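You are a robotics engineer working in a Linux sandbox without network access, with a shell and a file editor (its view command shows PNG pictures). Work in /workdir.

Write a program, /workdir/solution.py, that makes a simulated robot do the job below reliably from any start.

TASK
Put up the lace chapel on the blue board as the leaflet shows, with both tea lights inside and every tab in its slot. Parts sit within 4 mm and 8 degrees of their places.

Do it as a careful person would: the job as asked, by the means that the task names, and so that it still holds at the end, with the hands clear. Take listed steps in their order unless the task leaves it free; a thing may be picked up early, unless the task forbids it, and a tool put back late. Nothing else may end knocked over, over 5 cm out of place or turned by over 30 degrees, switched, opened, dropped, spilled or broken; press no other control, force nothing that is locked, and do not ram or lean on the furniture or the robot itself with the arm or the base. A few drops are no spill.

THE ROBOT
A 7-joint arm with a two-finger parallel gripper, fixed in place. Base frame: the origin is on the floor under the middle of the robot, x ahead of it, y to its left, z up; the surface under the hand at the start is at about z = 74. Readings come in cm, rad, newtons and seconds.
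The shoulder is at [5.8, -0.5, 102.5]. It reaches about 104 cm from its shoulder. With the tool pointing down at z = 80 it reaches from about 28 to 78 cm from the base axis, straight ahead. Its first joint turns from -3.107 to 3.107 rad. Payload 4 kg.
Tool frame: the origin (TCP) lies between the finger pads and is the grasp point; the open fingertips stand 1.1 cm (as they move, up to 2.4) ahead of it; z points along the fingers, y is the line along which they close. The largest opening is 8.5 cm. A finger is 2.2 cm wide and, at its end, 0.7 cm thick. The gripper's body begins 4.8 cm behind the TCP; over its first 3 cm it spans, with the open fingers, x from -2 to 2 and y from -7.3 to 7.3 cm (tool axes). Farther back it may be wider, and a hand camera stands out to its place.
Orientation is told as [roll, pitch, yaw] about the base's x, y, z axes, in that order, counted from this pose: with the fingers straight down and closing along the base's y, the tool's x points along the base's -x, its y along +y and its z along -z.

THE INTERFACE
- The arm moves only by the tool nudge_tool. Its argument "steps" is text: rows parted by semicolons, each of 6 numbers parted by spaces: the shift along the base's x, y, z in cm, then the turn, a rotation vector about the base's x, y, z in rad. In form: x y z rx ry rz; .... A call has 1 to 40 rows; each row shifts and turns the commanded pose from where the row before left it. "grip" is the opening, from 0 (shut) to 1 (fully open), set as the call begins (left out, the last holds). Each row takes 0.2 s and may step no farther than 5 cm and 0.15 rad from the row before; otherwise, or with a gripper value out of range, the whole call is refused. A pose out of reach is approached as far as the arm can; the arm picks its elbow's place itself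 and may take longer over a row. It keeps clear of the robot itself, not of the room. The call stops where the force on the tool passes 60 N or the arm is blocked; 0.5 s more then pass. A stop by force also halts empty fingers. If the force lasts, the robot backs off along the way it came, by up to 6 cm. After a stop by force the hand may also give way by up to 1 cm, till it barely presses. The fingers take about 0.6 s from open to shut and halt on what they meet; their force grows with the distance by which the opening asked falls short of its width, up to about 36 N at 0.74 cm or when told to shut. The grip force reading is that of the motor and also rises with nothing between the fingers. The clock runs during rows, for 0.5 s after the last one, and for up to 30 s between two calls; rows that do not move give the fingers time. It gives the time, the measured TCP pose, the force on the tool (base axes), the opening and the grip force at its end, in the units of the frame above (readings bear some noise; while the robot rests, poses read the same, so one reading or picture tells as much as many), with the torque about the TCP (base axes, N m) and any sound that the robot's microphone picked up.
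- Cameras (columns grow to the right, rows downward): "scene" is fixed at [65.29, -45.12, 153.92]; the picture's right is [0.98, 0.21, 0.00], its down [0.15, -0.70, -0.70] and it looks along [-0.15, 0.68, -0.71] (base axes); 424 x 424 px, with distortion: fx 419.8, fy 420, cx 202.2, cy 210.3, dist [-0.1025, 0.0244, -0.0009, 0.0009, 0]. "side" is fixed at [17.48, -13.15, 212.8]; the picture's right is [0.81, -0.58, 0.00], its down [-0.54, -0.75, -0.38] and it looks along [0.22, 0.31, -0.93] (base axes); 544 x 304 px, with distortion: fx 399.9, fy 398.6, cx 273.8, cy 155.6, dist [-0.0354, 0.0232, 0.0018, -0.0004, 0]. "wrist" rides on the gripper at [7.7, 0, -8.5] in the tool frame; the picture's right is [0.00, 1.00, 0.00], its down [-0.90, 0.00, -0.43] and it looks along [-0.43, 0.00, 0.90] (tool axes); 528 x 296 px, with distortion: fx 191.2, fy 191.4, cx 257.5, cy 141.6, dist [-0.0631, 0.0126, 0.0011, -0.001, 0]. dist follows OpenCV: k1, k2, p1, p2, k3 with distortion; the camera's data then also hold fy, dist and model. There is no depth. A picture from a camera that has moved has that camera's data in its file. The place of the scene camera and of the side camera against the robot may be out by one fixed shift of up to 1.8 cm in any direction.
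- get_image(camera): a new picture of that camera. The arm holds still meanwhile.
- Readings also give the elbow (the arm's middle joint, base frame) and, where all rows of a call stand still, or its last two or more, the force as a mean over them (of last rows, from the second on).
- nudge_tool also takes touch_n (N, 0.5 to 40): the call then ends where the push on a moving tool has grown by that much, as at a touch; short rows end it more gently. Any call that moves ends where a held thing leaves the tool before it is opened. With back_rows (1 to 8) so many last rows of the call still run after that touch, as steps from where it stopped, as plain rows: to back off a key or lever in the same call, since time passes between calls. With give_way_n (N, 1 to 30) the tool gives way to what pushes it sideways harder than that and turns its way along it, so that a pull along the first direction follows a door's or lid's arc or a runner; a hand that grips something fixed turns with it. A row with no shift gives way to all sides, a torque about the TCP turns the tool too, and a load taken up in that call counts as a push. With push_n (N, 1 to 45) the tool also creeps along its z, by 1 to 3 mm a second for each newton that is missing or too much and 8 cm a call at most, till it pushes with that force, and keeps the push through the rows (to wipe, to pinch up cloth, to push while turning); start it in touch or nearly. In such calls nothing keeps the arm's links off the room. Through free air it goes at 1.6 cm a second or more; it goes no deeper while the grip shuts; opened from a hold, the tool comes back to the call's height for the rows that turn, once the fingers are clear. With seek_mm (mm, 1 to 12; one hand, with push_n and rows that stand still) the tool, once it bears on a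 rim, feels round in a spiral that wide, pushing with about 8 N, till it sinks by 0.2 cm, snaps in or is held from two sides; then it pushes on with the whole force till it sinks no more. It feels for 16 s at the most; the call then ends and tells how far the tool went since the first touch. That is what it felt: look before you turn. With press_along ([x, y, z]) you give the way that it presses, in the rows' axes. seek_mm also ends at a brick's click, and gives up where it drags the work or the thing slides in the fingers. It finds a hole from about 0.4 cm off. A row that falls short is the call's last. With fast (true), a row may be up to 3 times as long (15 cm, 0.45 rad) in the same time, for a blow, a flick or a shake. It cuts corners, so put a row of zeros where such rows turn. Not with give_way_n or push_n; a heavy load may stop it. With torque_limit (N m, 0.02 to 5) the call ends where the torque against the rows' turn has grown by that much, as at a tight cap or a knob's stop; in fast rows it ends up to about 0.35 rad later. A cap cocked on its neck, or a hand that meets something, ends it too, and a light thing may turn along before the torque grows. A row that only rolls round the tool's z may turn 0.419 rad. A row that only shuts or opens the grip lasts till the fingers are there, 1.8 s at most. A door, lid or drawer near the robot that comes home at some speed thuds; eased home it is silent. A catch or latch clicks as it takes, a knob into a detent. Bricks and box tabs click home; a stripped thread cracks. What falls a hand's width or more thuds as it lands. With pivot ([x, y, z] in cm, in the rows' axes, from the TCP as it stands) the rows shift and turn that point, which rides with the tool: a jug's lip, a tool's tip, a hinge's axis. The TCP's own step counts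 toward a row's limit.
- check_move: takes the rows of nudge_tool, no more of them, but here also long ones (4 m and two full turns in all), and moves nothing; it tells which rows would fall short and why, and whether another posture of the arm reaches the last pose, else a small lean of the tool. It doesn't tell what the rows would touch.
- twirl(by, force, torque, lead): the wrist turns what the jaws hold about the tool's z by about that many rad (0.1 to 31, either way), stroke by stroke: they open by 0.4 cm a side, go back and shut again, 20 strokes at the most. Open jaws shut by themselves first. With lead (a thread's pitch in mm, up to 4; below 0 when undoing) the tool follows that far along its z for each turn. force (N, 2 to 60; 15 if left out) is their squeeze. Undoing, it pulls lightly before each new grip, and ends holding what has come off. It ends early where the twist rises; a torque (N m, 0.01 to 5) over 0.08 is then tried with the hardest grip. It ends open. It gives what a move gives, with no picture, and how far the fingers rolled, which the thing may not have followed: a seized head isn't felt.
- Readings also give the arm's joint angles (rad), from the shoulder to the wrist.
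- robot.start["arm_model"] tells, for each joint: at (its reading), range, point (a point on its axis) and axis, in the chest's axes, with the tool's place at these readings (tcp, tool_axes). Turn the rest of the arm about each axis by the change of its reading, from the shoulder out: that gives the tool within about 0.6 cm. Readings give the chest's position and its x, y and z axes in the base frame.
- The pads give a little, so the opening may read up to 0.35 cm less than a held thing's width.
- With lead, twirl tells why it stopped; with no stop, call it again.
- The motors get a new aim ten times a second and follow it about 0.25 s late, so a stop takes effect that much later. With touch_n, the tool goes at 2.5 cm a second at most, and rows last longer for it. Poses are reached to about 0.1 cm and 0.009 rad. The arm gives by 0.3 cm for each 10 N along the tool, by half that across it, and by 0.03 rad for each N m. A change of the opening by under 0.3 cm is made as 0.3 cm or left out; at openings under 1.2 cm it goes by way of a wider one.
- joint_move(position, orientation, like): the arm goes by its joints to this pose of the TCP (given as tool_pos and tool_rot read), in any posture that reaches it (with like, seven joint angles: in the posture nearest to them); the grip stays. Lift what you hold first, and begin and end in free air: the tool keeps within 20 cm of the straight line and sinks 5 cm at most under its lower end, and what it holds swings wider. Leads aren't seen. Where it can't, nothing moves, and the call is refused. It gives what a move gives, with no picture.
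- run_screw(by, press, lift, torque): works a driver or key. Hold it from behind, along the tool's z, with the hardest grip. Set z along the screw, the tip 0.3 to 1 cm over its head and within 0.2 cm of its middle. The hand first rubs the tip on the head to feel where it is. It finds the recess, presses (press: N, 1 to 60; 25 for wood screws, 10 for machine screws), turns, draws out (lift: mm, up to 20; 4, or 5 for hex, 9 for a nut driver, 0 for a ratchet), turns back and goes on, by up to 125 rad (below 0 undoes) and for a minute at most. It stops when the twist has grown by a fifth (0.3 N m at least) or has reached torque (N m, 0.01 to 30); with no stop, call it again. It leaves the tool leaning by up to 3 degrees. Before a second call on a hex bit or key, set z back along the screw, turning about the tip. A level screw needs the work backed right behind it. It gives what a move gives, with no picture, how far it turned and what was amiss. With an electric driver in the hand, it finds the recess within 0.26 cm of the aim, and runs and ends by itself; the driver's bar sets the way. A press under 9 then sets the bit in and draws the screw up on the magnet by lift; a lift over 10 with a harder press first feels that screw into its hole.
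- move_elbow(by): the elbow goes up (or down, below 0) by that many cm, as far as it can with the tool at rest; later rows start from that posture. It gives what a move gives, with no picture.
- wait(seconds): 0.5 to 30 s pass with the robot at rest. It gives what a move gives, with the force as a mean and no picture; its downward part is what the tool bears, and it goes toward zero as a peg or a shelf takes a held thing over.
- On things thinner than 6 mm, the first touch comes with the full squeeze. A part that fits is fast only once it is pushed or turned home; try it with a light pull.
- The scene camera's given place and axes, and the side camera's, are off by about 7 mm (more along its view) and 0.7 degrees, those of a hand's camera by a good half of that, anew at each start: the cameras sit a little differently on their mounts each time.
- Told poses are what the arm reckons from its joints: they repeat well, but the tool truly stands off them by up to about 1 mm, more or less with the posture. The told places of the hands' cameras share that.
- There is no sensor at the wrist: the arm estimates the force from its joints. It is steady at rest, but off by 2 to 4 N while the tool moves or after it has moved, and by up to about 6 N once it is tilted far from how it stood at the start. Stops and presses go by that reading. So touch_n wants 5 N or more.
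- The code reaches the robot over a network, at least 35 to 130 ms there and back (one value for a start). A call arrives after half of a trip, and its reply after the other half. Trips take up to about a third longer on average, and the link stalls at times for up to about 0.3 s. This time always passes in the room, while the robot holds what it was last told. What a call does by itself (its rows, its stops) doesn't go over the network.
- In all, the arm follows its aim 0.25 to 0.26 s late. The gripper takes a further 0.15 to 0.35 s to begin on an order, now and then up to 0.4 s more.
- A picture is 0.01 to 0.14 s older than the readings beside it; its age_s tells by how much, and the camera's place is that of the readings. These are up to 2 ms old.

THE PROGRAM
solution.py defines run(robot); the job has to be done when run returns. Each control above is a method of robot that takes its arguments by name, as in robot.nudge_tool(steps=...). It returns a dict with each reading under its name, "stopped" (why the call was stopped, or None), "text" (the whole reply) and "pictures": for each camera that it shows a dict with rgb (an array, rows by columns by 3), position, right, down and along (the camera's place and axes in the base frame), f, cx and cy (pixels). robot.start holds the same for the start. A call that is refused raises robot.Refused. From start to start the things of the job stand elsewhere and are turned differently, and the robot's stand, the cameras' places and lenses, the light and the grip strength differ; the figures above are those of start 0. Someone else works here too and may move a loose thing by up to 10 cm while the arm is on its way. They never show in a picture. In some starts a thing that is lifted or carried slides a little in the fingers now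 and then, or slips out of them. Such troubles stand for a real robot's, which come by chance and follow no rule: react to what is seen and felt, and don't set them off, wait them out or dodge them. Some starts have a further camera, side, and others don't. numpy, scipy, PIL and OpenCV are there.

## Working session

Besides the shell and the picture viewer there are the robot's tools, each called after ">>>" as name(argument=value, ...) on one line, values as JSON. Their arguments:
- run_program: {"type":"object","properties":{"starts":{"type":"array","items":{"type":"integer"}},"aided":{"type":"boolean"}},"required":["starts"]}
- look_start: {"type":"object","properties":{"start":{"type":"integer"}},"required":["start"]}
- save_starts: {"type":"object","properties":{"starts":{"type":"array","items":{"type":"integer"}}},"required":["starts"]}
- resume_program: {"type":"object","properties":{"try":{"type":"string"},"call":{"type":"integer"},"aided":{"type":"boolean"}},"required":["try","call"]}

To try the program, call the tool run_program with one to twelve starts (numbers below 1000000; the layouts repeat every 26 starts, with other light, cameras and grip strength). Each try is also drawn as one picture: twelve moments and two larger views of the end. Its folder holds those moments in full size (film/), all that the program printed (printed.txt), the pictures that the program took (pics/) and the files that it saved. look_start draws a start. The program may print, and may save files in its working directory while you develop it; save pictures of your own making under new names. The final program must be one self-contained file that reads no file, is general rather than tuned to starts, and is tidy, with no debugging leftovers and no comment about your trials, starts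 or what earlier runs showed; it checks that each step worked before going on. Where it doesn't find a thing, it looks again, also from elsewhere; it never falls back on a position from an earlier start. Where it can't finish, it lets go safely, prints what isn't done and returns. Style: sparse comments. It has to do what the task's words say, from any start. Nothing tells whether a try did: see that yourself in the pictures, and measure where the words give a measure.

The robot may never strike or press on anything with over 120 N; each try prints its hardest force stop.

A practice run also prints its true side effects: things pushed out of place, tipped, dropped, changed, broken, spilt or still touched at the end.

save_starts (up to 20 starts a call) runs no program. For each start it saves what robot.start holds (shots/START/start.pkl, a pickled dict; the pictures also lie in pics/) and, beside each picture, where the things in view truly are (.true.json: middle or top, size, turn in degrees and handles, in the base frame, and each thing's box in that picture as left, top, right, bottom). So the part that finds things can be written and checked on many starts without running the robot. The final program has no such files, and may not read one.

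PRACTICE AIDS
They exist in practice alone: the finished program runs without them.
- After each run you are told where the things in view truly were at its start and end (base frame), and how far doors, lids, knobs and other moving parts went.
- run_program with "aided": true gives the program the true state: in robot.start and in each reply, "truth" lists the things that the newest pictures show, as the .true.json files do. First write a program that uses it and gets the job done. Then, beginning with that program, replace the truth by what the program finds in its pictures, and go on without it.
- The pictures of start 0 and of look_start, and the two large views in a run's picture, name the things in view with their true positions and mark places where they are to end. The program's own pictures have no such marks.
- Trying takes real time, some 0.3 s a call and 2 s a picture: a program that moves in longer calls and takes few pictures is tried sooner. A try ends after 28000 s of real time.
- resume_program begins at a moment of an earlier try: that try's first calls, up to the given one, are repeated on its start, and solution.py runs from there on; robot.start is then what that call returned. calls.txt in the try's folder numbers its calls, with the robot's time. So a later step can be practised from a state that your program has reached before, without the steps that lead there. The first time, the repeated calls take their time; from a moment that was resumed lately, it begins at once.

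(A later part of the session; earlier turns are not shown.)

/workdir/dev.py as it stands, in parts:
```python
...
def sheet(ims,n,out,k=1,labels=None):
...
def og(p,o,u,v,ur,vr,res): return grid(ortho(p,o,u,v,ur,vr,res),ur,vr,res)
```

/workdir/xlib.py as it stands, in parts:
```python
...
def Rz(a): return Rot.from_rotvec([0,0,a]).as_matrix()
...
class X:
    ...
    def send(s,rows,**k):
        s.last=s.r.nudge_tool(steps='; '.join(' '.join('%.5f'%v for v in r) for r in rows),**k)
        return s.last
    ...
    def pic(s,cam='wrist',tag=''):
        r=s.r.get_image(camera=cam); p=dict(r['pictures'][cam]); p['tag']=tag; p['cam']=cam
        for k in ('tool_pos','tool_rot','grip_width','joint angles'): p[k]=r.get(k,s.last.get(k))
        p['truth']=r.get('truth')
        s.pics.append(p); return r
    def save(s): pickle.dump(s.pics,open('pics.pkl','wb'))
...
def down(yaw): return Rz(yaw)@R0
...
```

View /workdir/v/a.png

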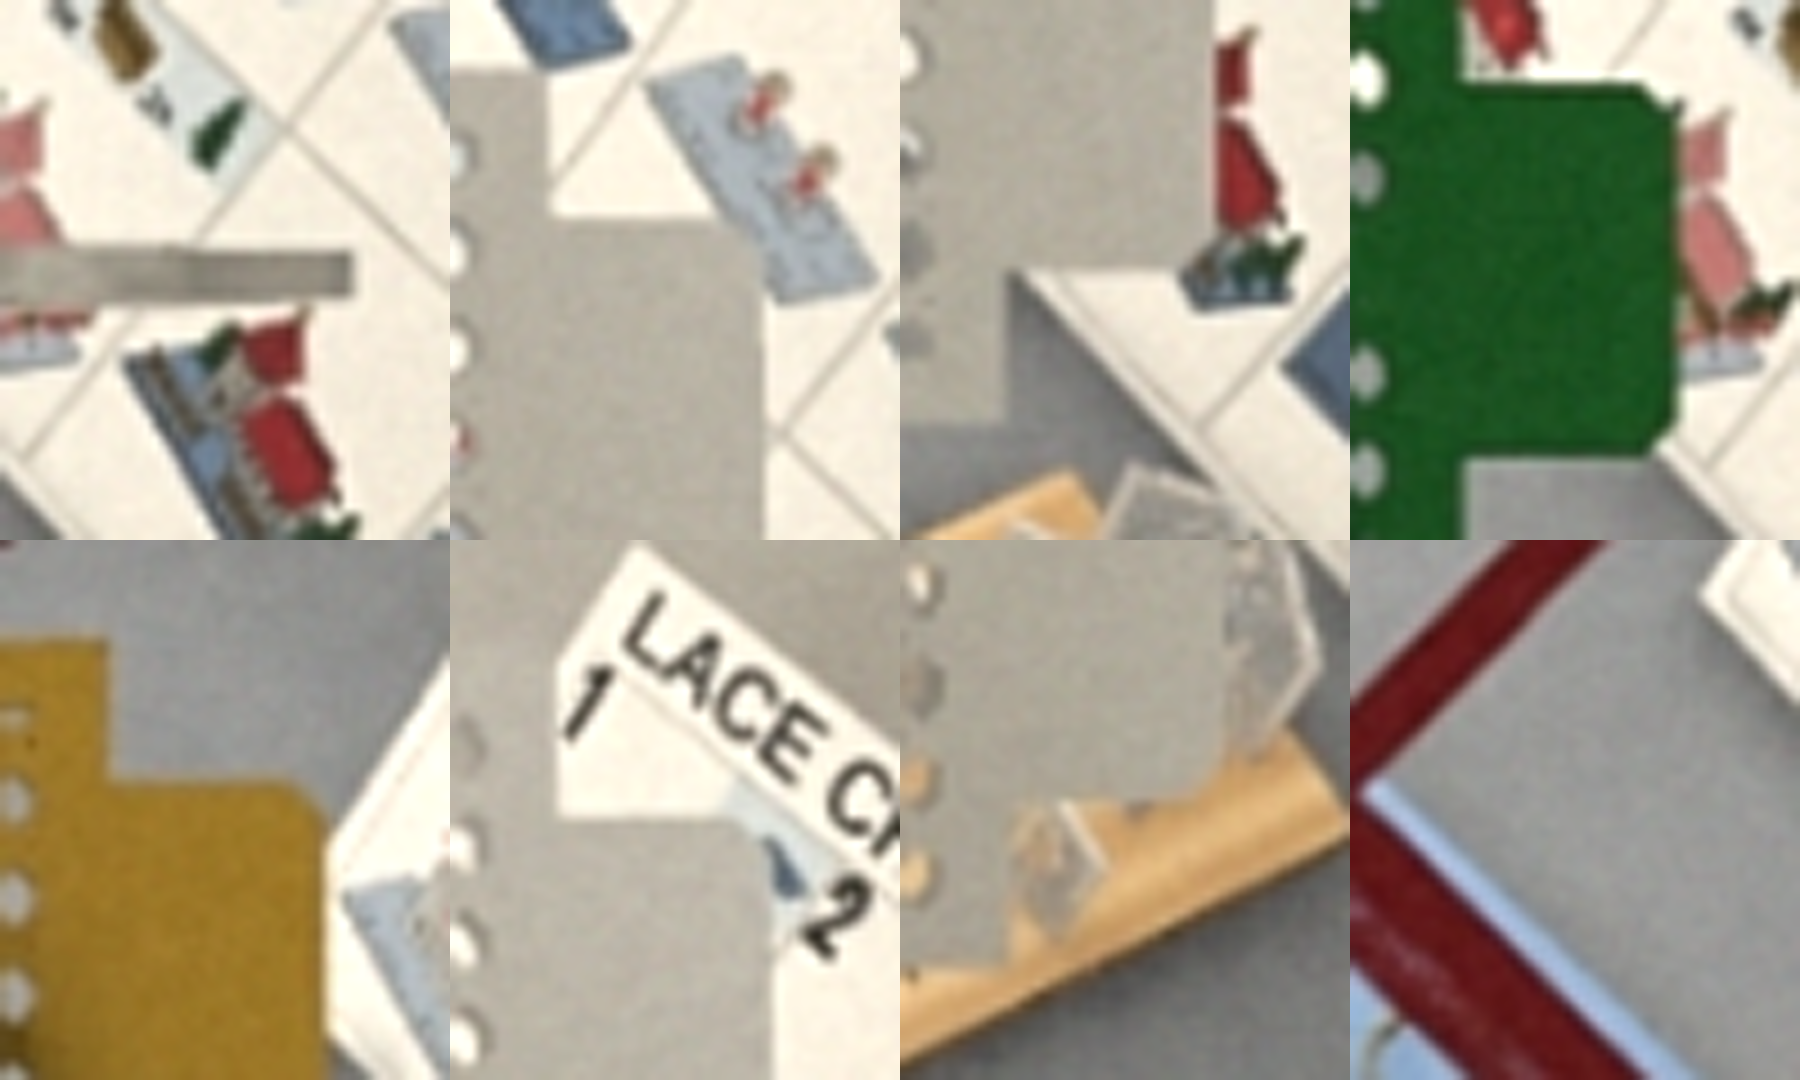

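```bash
cd /workdir; cat >> xlib.py <<'E'
def ax(deg): a=np.radians(deg); return np.array([np.cos(a),np.sin(a),0]),np.array([-np.sin(a),np.cos(a),0])
class Y(X):
    def __init__(s,robot):
        X.__init__(s,robot); s.sync()
    def sync(s): s.ap=s.p; s.aR=s.R; s.n=1; s.m=1
    def to(s,p,R=None,step=4.5,still=0,free=True,**k):
        R=s.aR if R is None else R; p=np.array(p,float)
        d=p-s.ap; w=Rot.from_matrix(R@s.aR.T).as_rotvec()
        n=max(1,int(np.ceil(max(np.linalg.norm(d)/step,np.linalg.norm(w)/.14))))
        s.send([np.r_[d,w]/n]*n+[np.zeros(6)]*still,**k); s.ap=p.copy(); s.aR=R
        if s.last['stopped']: print(s.last['stopped']); s.sync()
        elif free:
            if np.linalg.norm(d)>.2: s.n+=1; s.ap=s.ap+(s.p-s.ap)/s.n
            if np.linalg.norm(w)>.02: s.m+=1; s.aR=Rot.from_rotvec(Rot.from_matrix(s.R@R.T).as_rotvec()/s.m).as_matrix()@R
        if 'sound' in s.last['text']: print([l for l in s.last['text'].split('\n') if 'sound' in l])
    def show(s,tag,p,R,L):
        e=R.T@(s.p+s.R[:,2]*L-p-R[:,2]*L); w=Rot.from_matrix(R.T@s.R).as_rotvec()
        print(tag,'tip err %5.2f %5.2f %5.2f'%tuple(e),'rot %3.0f %3.0f %3.0f'%tuple(w*1000),'F %5.1f %5.1f %5.1f'%tuple(R.T@s.last['force']),'M %5.2f %5.2f %5.2f'%tuple(R.T@s.last['moment']),s.last['grip_width'])
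Z=np.array([0,0,1.])
E
cat > body.py <<'E'
def run(robot):
    x=Y(robot)
    x.to(x.p+[0,0,3])
    A=np.array([28.1,42.3,0]);B=np.array([67.2,9.6,0]); O=np.array([45.763,26.303,0]); u,v=ax(-39.7)
    items=[('fence',A-13.3*ax(45.2)[0],315.2,79.0,(5.6,-6.2)),('long',B,306.6,80.6,(3.9,-.8))]
    for name,c,yaw,z,sl in items:
        R=down(np.radians(yaw)); g=np.r_[c[:2],z]; L=z-74.6
        x.to(np.r_[c[:2],95],R,grip=2/8.5); x.to(g+3*Z); x.to(g,R,step=1); x.show('open',g,R,L)
        x.to(g,grip=0,free=False); x.show('shut',g,R,L); x.pic('wrist',name+' held')
        for h in np.arange(.2,1.7,.2):
            x.to(g+h*Z,free=False); x.show('lift %.1f'%h,g+h*Z,R,L)
        x.pic('wrist',name+' lifted'); x.to(np.r_[c[:2],95])
        R=down(np.radians(-39.7)); t=O+sl[0]*u+sl[1]*v+z*Z
        x.to(np.r_[t[:2],95],R); x.to(t+3*Z,R); x.pic('wrist',name+' over')
        tests=[(0,d,0) for d in (0,.05,.1,.15,.2,-.05,-.1,-.15,-.2)]+[(.15,0,0),(-.15,0,0)] if name=='fence' else [(0,0,0),(0,0,.02),(0,0,-.02),(0,.1,0),(0,-.1,0)]
        for a,b,w in tests+[(0,0,0)]:
            p=t+R[:,0]*a+R[:,1]*b; print('test',a,b,w)
            x.to(p+1.7*Z,R@Rz(w)); x.show('   top',t+1.7*Z,R,L); f0=x.last['force'][2]
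            for h in (1.3,1.1,.9,.7,.4,0):
                x.to(p+h*Z,free=False); x.show('   %.1f'%h,t+h*Z,R,L)
                if x.last['force'][2]-f0>6: break
            x.to(p+1.7*Z,step=.3,free=False)
        x.pic('wrist',name+' end')
        x.to(t,step=.2,free=False); x.to(t,grip=2/8.5,free=False); x.to(np.r_[t[:2],95])
    x.save()
E
cat xlib.py body.py > solution.py
```

```text
(no output)
```

>>> run_program(starts=[7], aided=true)

```text
start 7: the program ran to its end; ended at 141 s after 157 calls; force stops 0; side effects: none; picture: runs/009_start7/film.png
truly, at the start (base frame, cm): blue slotted board middle [45.7, 26.4, 75.1], turned -40.0 degrees; lace fence middle [18.8, 32.9, 76.8], turned -45.0 degrees; lace fence middle [21.4, 35.6, 76.8], turned -45.0 degrees; lace fence middle [24.1, 38.3, 76.8], turned -45.0 degrees; lace fence middle [26.8, 41.0, 76.8], turned -45.0 degrees; tall lace wall middle [29.5, 43.8, 81.1], turned -45.0 degrees; tall lace wall middle [32.2, 46.5, 81.1], turned -45.0 degrees; tall lace wall middle [34.9, 49.2, 81.1], turned -45.0 degrees; tall lace wall middle [37.5, 51.9, 81.1], turned -45.0 degrees; lace fir middle [58.0, 2.8, 79.2], turned -53.0 degrees; lace fir middle [61.1, 5.1, 79.2], turned -53.0 degrees; lace fir middle [64.1, 7.4, 79.2], turned -53.0 degrees; long lace wall middle [67.2, 9.6, 77.9], turned -53.0 degrees; long lace wall middle [70.2, 11.9, 77.9], turned -53.0 degrees; lace gable middle [73.3, 14.2, 79.9], turned -53.0 degrees; lace gable middle [76.3, 16.4, 79.9], turned -53.0 degrees
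truly, at the end (base frame, cm): blue slotted board middle [45.7, 26.3, 75.1], turned -40.0 degrees; lace fence middle [46.1, 17.9, 76.8], turned -40.0 degrees; lace fence middle [21.4, 35.6, 76.8], turned -45.0 degrees; lace fence middle [24.1, 38.3, 76.8], turned -45.0 degrees; lace fence middle [26.7, 41.0, 76.8], turned -45.0 degrees; tall lace wall middle [29.5, 43.8, 81.1], turned -45.0 degrees; tall lace wall middle [32.2, 46.5, 81.1], turned -45.0 degrees; tall lace wall middle [34.8, 49.1, 81.1], turned -45.0 degrees; tall lace wall middle [37.5, 51.9, 81.1], turned -45.0 degrees; lace fir middle [58.0, 2.8, 79.2], turned -53.0 degrees; lace fir middle [61.1, 5.1, 79.2], turned -53.0 degrees; lace fir middle [64.1, 7.4, 79.2], turned -53.0 degrees; long lace wall middle [48.1, 23.4, 78.6], turned -40.0 degrees; long lace wall middle [70.2, 11.9, 77.9], turned -53.0 degrees; lace gable middle [73.3, 14.2, 79.9], turned -53.0 degrees; lace gable middle [76.3, 16.4, 79.9], turned -53.0 degrees
0.04  0.07 rot   0   0  -2 F  -0.1  -3.3   0.9 M -0.43 -0.16  0.05 0.25
test 0 0 0
   top tip err  0.07 -0.03  0.05 rot   2  -3   3 F   1.4  -3.1   0.6 M -0.42 -0.42  0.15 0.25
   1.3 tip err -0.05  0.01 -0.17 rot   0  -2   3 F   0.6  -3.7  -3.0 M -0.24 -0.43 -0.04 0.25
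   1.1 tip err -0.16 -0.01 -0.26 rot   2  -3   3 F  -0.1  -4.5  -5.1 M -0.22 -0.51  0.02 0.25
   0.9 tip err -0.27  0.00 -0.32 rot   0  -7   3 F  -2.9  -4.1  -5.9 M -0.07 -0.42 -0.02 0.25
test 0 0 0.02
   top tip err  0.06 -0.01  0.11 rot  -2  -1  15 F   0.0  -2.0   2.1 M -0.42 -0.10  0.07 0.25
   1.3 tip err  0.02 -0.01 -0.12 rot   2  -5  12 F   1.1  -4.4  -2.3 M -0.35 -0.37 -0.20 0.25
   1.1 tip err -0.00 -0.02 -0.23 rot   0   0  12 F   0.8  -4.8  -4.2 M -0.36 -0.18 -0.23 0.25
test 0 0 -0.02
   top tip err -0.01 -0.09  0.06 rot   3  -4 -21 F   2.0  -3.1   2.0 M -0.18 -0.39  0.09 0.25
   1.3 tip err  0.02 -0.02 -0.08 rot   2  -5 -16 F   0.6  -3.7  -2.1 M -0.23 -0.13  0.20 0.25
   1.1 tip err  0.01 -0.02 -0.24 rot   2  -2 -16 F   0.6  -4.5  -4.5 M -0.22 -0.05  0.17 0.25
test 0 0.1 0
   top tip err  0.03  0.01  0.03 rot   7  -3  -2 F   1.1  -4.7  -0.1 M -0.24 -0.15  0.09 0.25
   1.3 tip err  0.08  0.02 -0.01 rot   5  -0  -2 F   1.2  -3.9  -1.0 M -0.26  0.05  0.04 0.25
   1.1 tip err  0.05  0.01 -0.14 rot   3   2  -2 F   0.7  -4.1  -3.6 M -0.17  0.08  0.02 0.25
   0.9 tip err -0.09  0.03 -0.22 rot   5  -2  -2 F  -0.4  -4.2  -4.7 M -0.10 -0.06 -0.04 0.25
   0.7 tip err -0.12 -0.00 -0.35 rot   6  -3  -2 F  -0.3  -4.8  -7.4 M -0.02 -0.17 -0.04 0.25
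test 0 -0.1 0
   top tip err  0.06 -0.03  0.07 rot  -0  -2  -3 F   1.8  -1.3   1.0 M -0.30 -0.33 -0.01 0.25
   1.3 tip err  0.08 -0.03  0.08 rot  -1  -2  -3 F   2.3   0.9   0.3 M -0.15 -0.26  0.03 0.25
   1.1 tip err  0.04 -0.05 -0.04 rot  -5  -4  -2 F   1.8   0.1  -1.1 M -0.21 -0.38  0.02 0.25
   0.9 tip err  0.04 -0.01 -0.16 rot  -2  -2  -3 F   2.7  -1.3  -3.8 M -0.14 -0.56  0.07 0.25
   0.7 tip err  0.04 -0.02 -0.36 rot  -3  -2  -2 F   2.1  -1.6  -7.0 M -0.15 -0.53  0.03 0.25
test 0 0 0
   top tip err  0.04 -0.03  0.11 rot   2  -0  -2 F   2.7  -2.4   1.1 M -0.10 -0.41  0.10 0.25
   1.3 tip err  0.00 -0.01  0.05 rot  -0  -2  -2 F   3.3  -2.2   1.7 M -0.30 -0.62  0.11 0.25
   1.1 tip err  0.08 -0.02  0.04 rot  -0  -2  -2 F   3.1  -3.6  -0.4 M -0.37 -0.56  0.06 0.25
   0.9 tip err  0.08 -0.02 -0.15 rot  -0  -2  -2 F   3.6  -3.9  -2.5 M -0.36 -0.62  0.07 0.25
   0.7 tip err  0.08 -0.01 -0.35 rot  -0  -2  -2 F   3.8  -4.8  -6.4 M -0.32 -0.42  0.02 0.25
```

```bash
cd /workdir; sed -E 's/ M .*//; s/tip err//; s/ +/ /g' runs/009_start7/printed.txt | head -125
```

```text
open -0.03 0.04 0.02 rot 0 0 2 F 1.6 -1.9 1.4
shut -0.04 0.05 0.00 rot 0 0 2 F 1.4 -1.3 1.9
lift 0.2 -0.05 0.02 -0.04 rot 0 0 2 F 2.1 -2.5 1.6
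lift 0.4 -0.02 0.02 0.05 rot 0 0 2 F 2.1 -2.5 1.4
lift 0.6 -0.05 0.04 0.03 rot 0 0 2 F 1.9 -2.9 1.6
lift 0.8 -0.02 0.02 -0.04 rot 0 0 2 F 2.3 -2.8 1.1
lift 1.0 -0.02 0.05 0.06 rot 0 0 2 F 1.6 -2.2 1.0
lift 1.2 -0.03 0.03 -0.05 rot 0 0 2 F 1.8 -2.3 1.2
lift 1.4 -0.03 0.01 0.06 rot 0 0 2 F 1.8 -2.4 1.6
lift 1.6 -0.04 0.01 0.04 rot 0 0 2 F 1.8 -3.5 1.0
test 0 0 0
 top -0.01 0.02 -0.00 rot 0 -2 0 F 1.4 -2.5 0.1
 1.3 -0.01 -0.01 0.05 rot 0 -2 0 F 2.0 -3.2 1.8
 1.1 -0.02 0.00 0.05 rot 0 -2 0 F 1.9 -2.5 1.3
 0.9 -0.02 0.00 -0.03 rot 0 -2 0 F 2.3 -3.3 0.5
 0.7 -0.01 0.02 -0.22 rot -0 2 0 F 2.2 -4.3 -3.2
 0.4 -0.03 0.04 -0.49 rot 0 0 0 F 3.2 -5.7 -9.7
test 0 0.05 0
 top -0.04 -0.01 -0.01 rot 0 -2 0 F 1.0 -2.6 1.4
 1.3 -0.03 0.02 0.03 rot 0 -2 0 F 0.6 -2.9 0.6
 1.1 -0.01 0.02 0.05 rot 0 -2 0 F 0.6 -2.9 -0.3
 0.9 -0.01 0.02 -0.01 rot 0 -2 0 F 1.5 -2.8 -2.3
 0.7 -0.01 0.03 -0.21 rot -2 -2 0 F 2.2 -3.5 -5.9
test 0 0.1 0
 top 0.00 0.03 0.03 rot 2 -4 0 F 1.5 -3.4 1.7
 1.3 -0.00 0.06 -0.00 rot 4 0 0 F 3.0 -3.8 1.6
 1.1 -0.03 0.06 0.02 rot 0 -2 0 F 2.0 -4.4 0.7
 0.9 -0.02 0.06 -0.00 rot 0 -2 0 F 2.4 -4.0 0.3
 0.7 -0.02 0.04 -0.20 rot 0 -2 0 F 3.0 -4.4 -3.1
 0.4 -0.02 0.07 -0.50 rot -2 -2 0 F 3.7 -5.8 -9.3
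test 0 0.15 0
 top -0.03 0.09 0.02 rot 2 -0 -2 F 2.9 -4.1 2.6
 1.3 -0.02 0.09 -0.03 rot 3 -2 0 F 1.5 -3.6 1.3
 1.1 0.01 0.10 0.03 rot 2 -2 0 F 2.0 -3.5 0.5
 0.9 0.01 0.08 -0.02 rot 0 -2 0 F 2.7 -3.4 -0.5
 0.7 0.00 0.09 -0.22 rot 2 -1 -2 F 3.6 -4.8 -4.0
test 0 0.2 0
 top 0.05 0.11 0.06 rot 2 -1 -2 F 1.1 -3.7 3.0
 1.3 -0.04 0.15 -0.04 rot 2 -2 0 F 1.4 -4.4 1.4
 1.1 0.04 0.14 -0.02 rot 2 -2 -2 F 2.0 -3.7 0.8
 0.9 0.04 0.16 -0.01 rot 0 -2 0 F 1.4 -4.3 -0.2
 0.7 0.04 0.16 -0.21 rot 2 -2 -2 F 2.9 -5.7 -4.5
test 0 -0.05 0
 top 0.01 0.06 -0.04 rot -5 -2 0 F 0.6 -0.7 0.2
 1.3 0.03 -0.02 -0.05 rot -4 -2 0 F 2.5 0.8 -0.4
 1.1 -0.01 -0.01 -0.00 rot -2 -2 0 F 1.7 -2.0 0.8
 0.9 0.01 0.00 0.01 rot 0 -2 0 F 0.5 -3.3 -1.3
 0.7 0.01 0.03 -0.18 rot -2 -2 0 F 0.3 -4.2 -4.2
 0.4 0.00 0.04 -0.48 rot -6 -2 0 F 1.3 -3.8 -9.1
test 0 -0.1 0
 top -0.01 -0.05 0.01 rot 0 -2 0 F 1.3 -3.0 1.1
 1.3 -0.05 -0.07 -0.00 rot -4 -4 0 F 1.9 -1.7 -0.3
 1.1 -0.02 -0.05 -0.01 rot -2 -2 0 F 2.0 -2.2 -0.6
 0.9 -0.01 -0.06 -0.01 rot -2 -2 0 F 0.7 -3.4 0.2
 0.7 -0.01 -0.07 -0.20 rot -4 -2 0 F -0.4 -3.1 -2.6
 0.4 -0.01 -0.04 -0.50 rot -4 -2 0 F 0.8 -4.7 -9.2
test 0 -0.15 0
 top -0.00 -0.10 0.06 rot 0 -2 0 F 2.5 -3.6 0.6
 1.3 -0.03 -0.10 -0.02 rot -2 -2 0 F 1.7 -2.7 -0.1
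 1.1 -0.04 -0.11 0.02 rot 0 -2 0 F 1.6 -3.8 0.2
 0.9 0.04 -0.11 -0.00 rot -4 -2 0 F 1.1 -2.2 0.1
 0.7 0.04 -0.11 -0.20 rot -2 -2 0 F 1.4 -3.0 -4.2
 0.4 0.03 -0.09 -0.50 rot -4 -2 0 F 3.4 -4.2 -10.8
test 0 -0.2 0
 top -0.03 -0.16 0.05 rot 0 -2 0 F 2.1 -2.5 -1.3
 1.3 -0.02 -0.18 -0.04 rot 0 -2 0 F 2.1 -2.8 -1.5
 1.1 0.01 -0.14 -0.02 rot -2 -2 0 F 1.9 -2.5 -1.2
 0.9 0.05 -0.15 -0.01 rot -2 -2 0 F 2.3 -2.6 -1.3
 0.7 -0.00 -0.15 -0.19 rot -3 -2 0 F 3.4 -2.7 -5.0
 0.4 -0.02 -0.13 -0.48 rot -2 -2 0 F 3.7 -5.1 -11.9
test 0.15 0 0
 top 0.11 -0.12 -0.01 rot 4 -3 2 F 1.1 -5.2 0.7
 1.3 0.10 -0.07 -0.02 rot 2 -5 2 F 1.5 -4.2 0.6
 1.1 0.12 -0.04 -0.05 rot 2 -3 2 F 0.2 -4.8 -0.9
 0.9 0.11 -0.05 0.01 rot -0 -4 -1 F 0.6 -3.9 -2.4
 0.7 0.12 -0.05 -0.19 rot 2 0 2 F -0.1 -5.3 -5.0
 0.4 0.11 -0.04 -0.47 rot 0 0 2 F 2.0 -5.8 -11.1
test -0.15 0 0
 top -0.05 0.04 -0.02 rot -0 2 0 F 4.4 -1.9 0.1
 1.3 -0.09 -0.00 -0.00 rot -2 -0 0 F 3.3 -1.5 -0.5
 1.1 -0.12 0.01 0.01 rot 0 -2 0 F 1.3 -2.0 0.2
 0.9 -0.11 -0.00 -0.01 rot 0 -2 0 F 1.2 -2.3 -0.1
 0.7 -0.11 0.01 -0.20 rot 0 -3 0 F 2.1 -3.2 -4.3
 0.4 -0.11 0.02 -0.50 rot -2 -3 0 F 3.4 -4.0 -10.3
test 0 0 0
 top -0.03 -0.03 0.03 rot -2 -3 0 F 0.8 -2.5 2.0
 1.3 -0.04 -0.01 -0.00 rot 0 -3 0 F 1.2 -2.6 -0.2
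 1.1 -0.02 -0.02 -0.04 rot 0 -2 0 F 1.1 -2.7 0.2
 0.9 -0.02 -0.01 0.01 rot 0 -2 0 F 2.4 -2.5 0.7
 0.7 -0.03 0.00 -0.18 rot -2 -2 0 F 2.7 -3.3 -3.7
 0.4 -0.03 0.02 -0.48 rot -2 -2 0 F 3.7 -4.8 -9.6
open -0.08 0.21 -1.05 rot 4 -5 -2 F 2.2 -2.7 -15.2
shut -0.04 0.00 -0.57 rot -2 -4 -2 F 2.6 -6.0 -9.2
lift 0.2 -0.04 0.00 -0.38 rot -2 -4 -0 F 2.2 -5.2 -7.2
lift 0.4 -0.03 -0.00 -0.18 rot -0 -2 -2 F 2.3 -4.9 -4.5
lift 0.6 -0.03 -0.04 0.02 rot -2 -2 -2 F 1.2 -3.0 -1.3
lift 0.8 0.01 -0.05 0.20 rot -0 -2 -2 F 1.0 -2.7 1.4
lift 1.0 0.04 -0.05 0.13 rot 0 0 -2 F 2.1 -2.8 1.0
lift 1.2 0.02 -0.06 0.08 rot 0 0 -2 F 2.1 -2.5 0.6
lift 1.4 0.01 -0.04 0.07 rot 0 0 -2 F 0.6 -2.5 1.0
lift 1.6 0.00 -0.04 0.07 rot 0 0 -2 F -0.1 -3.3 0.9
test 0 0 0
 top 0.07 -0.03 0.05 rot 2 -3 3 F 1.4 -3.1 0.6
 1.3 -0.05 0.01 -0.17 rot 0 -2 3 F 0.6 -3.7 -3.0
 1.1 -0.16 -0.01 -0.26 rot 2 -3 3 F -0.1 -4.5 -5.1
 0.9 -0.27 0.00 -0.32 rot 0 -7 3 F -2.9 -4.1 -5.9
test 0 0 0.02
 top 0.06 -0.01 0.11 rot -2 -1 15 F 0.0 -2.0 2.1
 1.3 0.02 -0.01 -0.12 rot 2 -5 12 F 1.1 -4.4 -2.3
 1.1 -0.00 -0.02 -0.23 rot 0 0 12 F 0.8 -4.8 -4.2
test 0 0 -0.02
 top -0.01 -0.09 0.06 rot 3 -4 -21 F 2.0 -3.1 2.0
 1.3 0.02 -0.02 -0.08 rot 2 -5 -16 F 0.6 -3.7 -2.1
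 1.1 0.01 -0.02 -0.24 rot 2 -2 -16 F 0.6 -4.5 -4.5
test 0 0.1 0
 top 0.03 0.01 0.03 rot 7 -3 -2 F 1.1 -4.7 -0.1
 1.3 0.08 0.02 -0.01 rot 5 -0 -2 F 1.2 -3.9 -1.0
 1.1 0.05 0.01 -0.14 rot 3 2 -2 F 0.7 -4.1 -3.6
 0.9 -0.09 0.03 -0.22 rot 5 -2 -2 F -0.4 -4.2 -4.7
 0.7 -0.12 -0.00 -0.35 rot 6 -3 -2 F -0.3 -4.8 -7.4
test 0 -0.1 0
 top 0.06 -0.03 0.07 rot -0 -2 -3 F 1.8 -1.3 1.0
 1.3 0.08 -0.03 0.08 rot -1 -2 -3 F 2.3 0.9 0.3
 1.1 0.04 -0.05 -0.04 rot -5 -4 -2 F 1.8 0.1 -1.1
 0.9 0.04 -0.01 -0.16 rot -2 -2 -3 F 2.7 -1.3 -3.8
```

```bash
cd /workdir; grep -E "^ ?(jm|t|insert|fence|tall|fir|long|gable|roof|spire|tea|sound|stopped) " runs/008_start7/printed.txt | sed -E 's/\] \[[^]]*\] F/] F/' | grep -B2 -E "^(long|gable)" | cut -c1-200; python3 -c "
from dev import *
P=[p for p in pickle.load(open('runs/009_start7/pics.pkl','rb')) if p['cam']=='wrist']
sheet([p['rgb'][60:230,200:320] for p in P],8,'v/a.png',2.05,[p['tag'] for p in P])
P=[p for p in pickle.load(open('runs/008_start7/pics.pkl','rb')) if p['cam']=='scene']
from scipy.spatial.transform import Rotation as Rot
ims=[]
for i in (10,7,9,11):
    p=dict(P[i]); p['rgb']=(255*(p['rgb']/255)**.5).astype(np.uint8); R=Rot.from_euler('xyz',p['tool_rot']).as_matrix()@np.diag([-1,1,-1])
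    ims.append(og(p,p['tool_pos'],R[:,1] if i in(10,7) else R[:,0],-R[:,2],(-8,8) if i!=11 else (-12,12),(-4,12) if i!=11 else (-4,20),30 if i!=11 else 20))
sheet(ims,4,'v/b.png')
a=cv2.imread('v/a.png');b=cv2.imread('v/b.png');cv2.imwrite('v/a.png',np.vstack([a[:,:1920],b]))
"
```

```text
 t 128.2 p [67.22  9.59 84.68] err [ 0.02 -0.01  0.08] F [-3.2, -0.5, -0.6] M [0.04, -0.53, -0.08] w 1.99 0.1 None 
 t 129.8 p [67.3   9.65 80.69] err [0.1  0.05 0.09] F [-0.6, 1.1, 1.2] M [-0.07, -0.36, 0.13] w 1.96 0.1 None 
long t 131.3 p [67.1   9.58 80.48] err [-0.2  -0.07 -0.21] F [-5.1, -0.6, -0.3] M [-0.1, -0.33, 0.13] w 0.25 17.4 None 
--
 t 165.5 p [73.33 14.15 88.21] err [0.029 0.019 0.01 ] F [-2.4, -1.7, -2.2] M [0.14, -0.29, 0.01] w 1.99 0.1 None 
 t 167.2 p [73.26 14.14 84.14] err [-0.041  0.009 -0.06 ] F [-2.9, -0.5, -1.7] M [-0.01, -0.48, 0.02] w 1.99 0.0 None 
gable t 169.5 p [73.29 14.14 84.19] err [0.03 0.   0.05] F [-3.2, -3.1, 1.0] M [-0.08, -0.21, -0.06] w 0.25 17.5 None 
```

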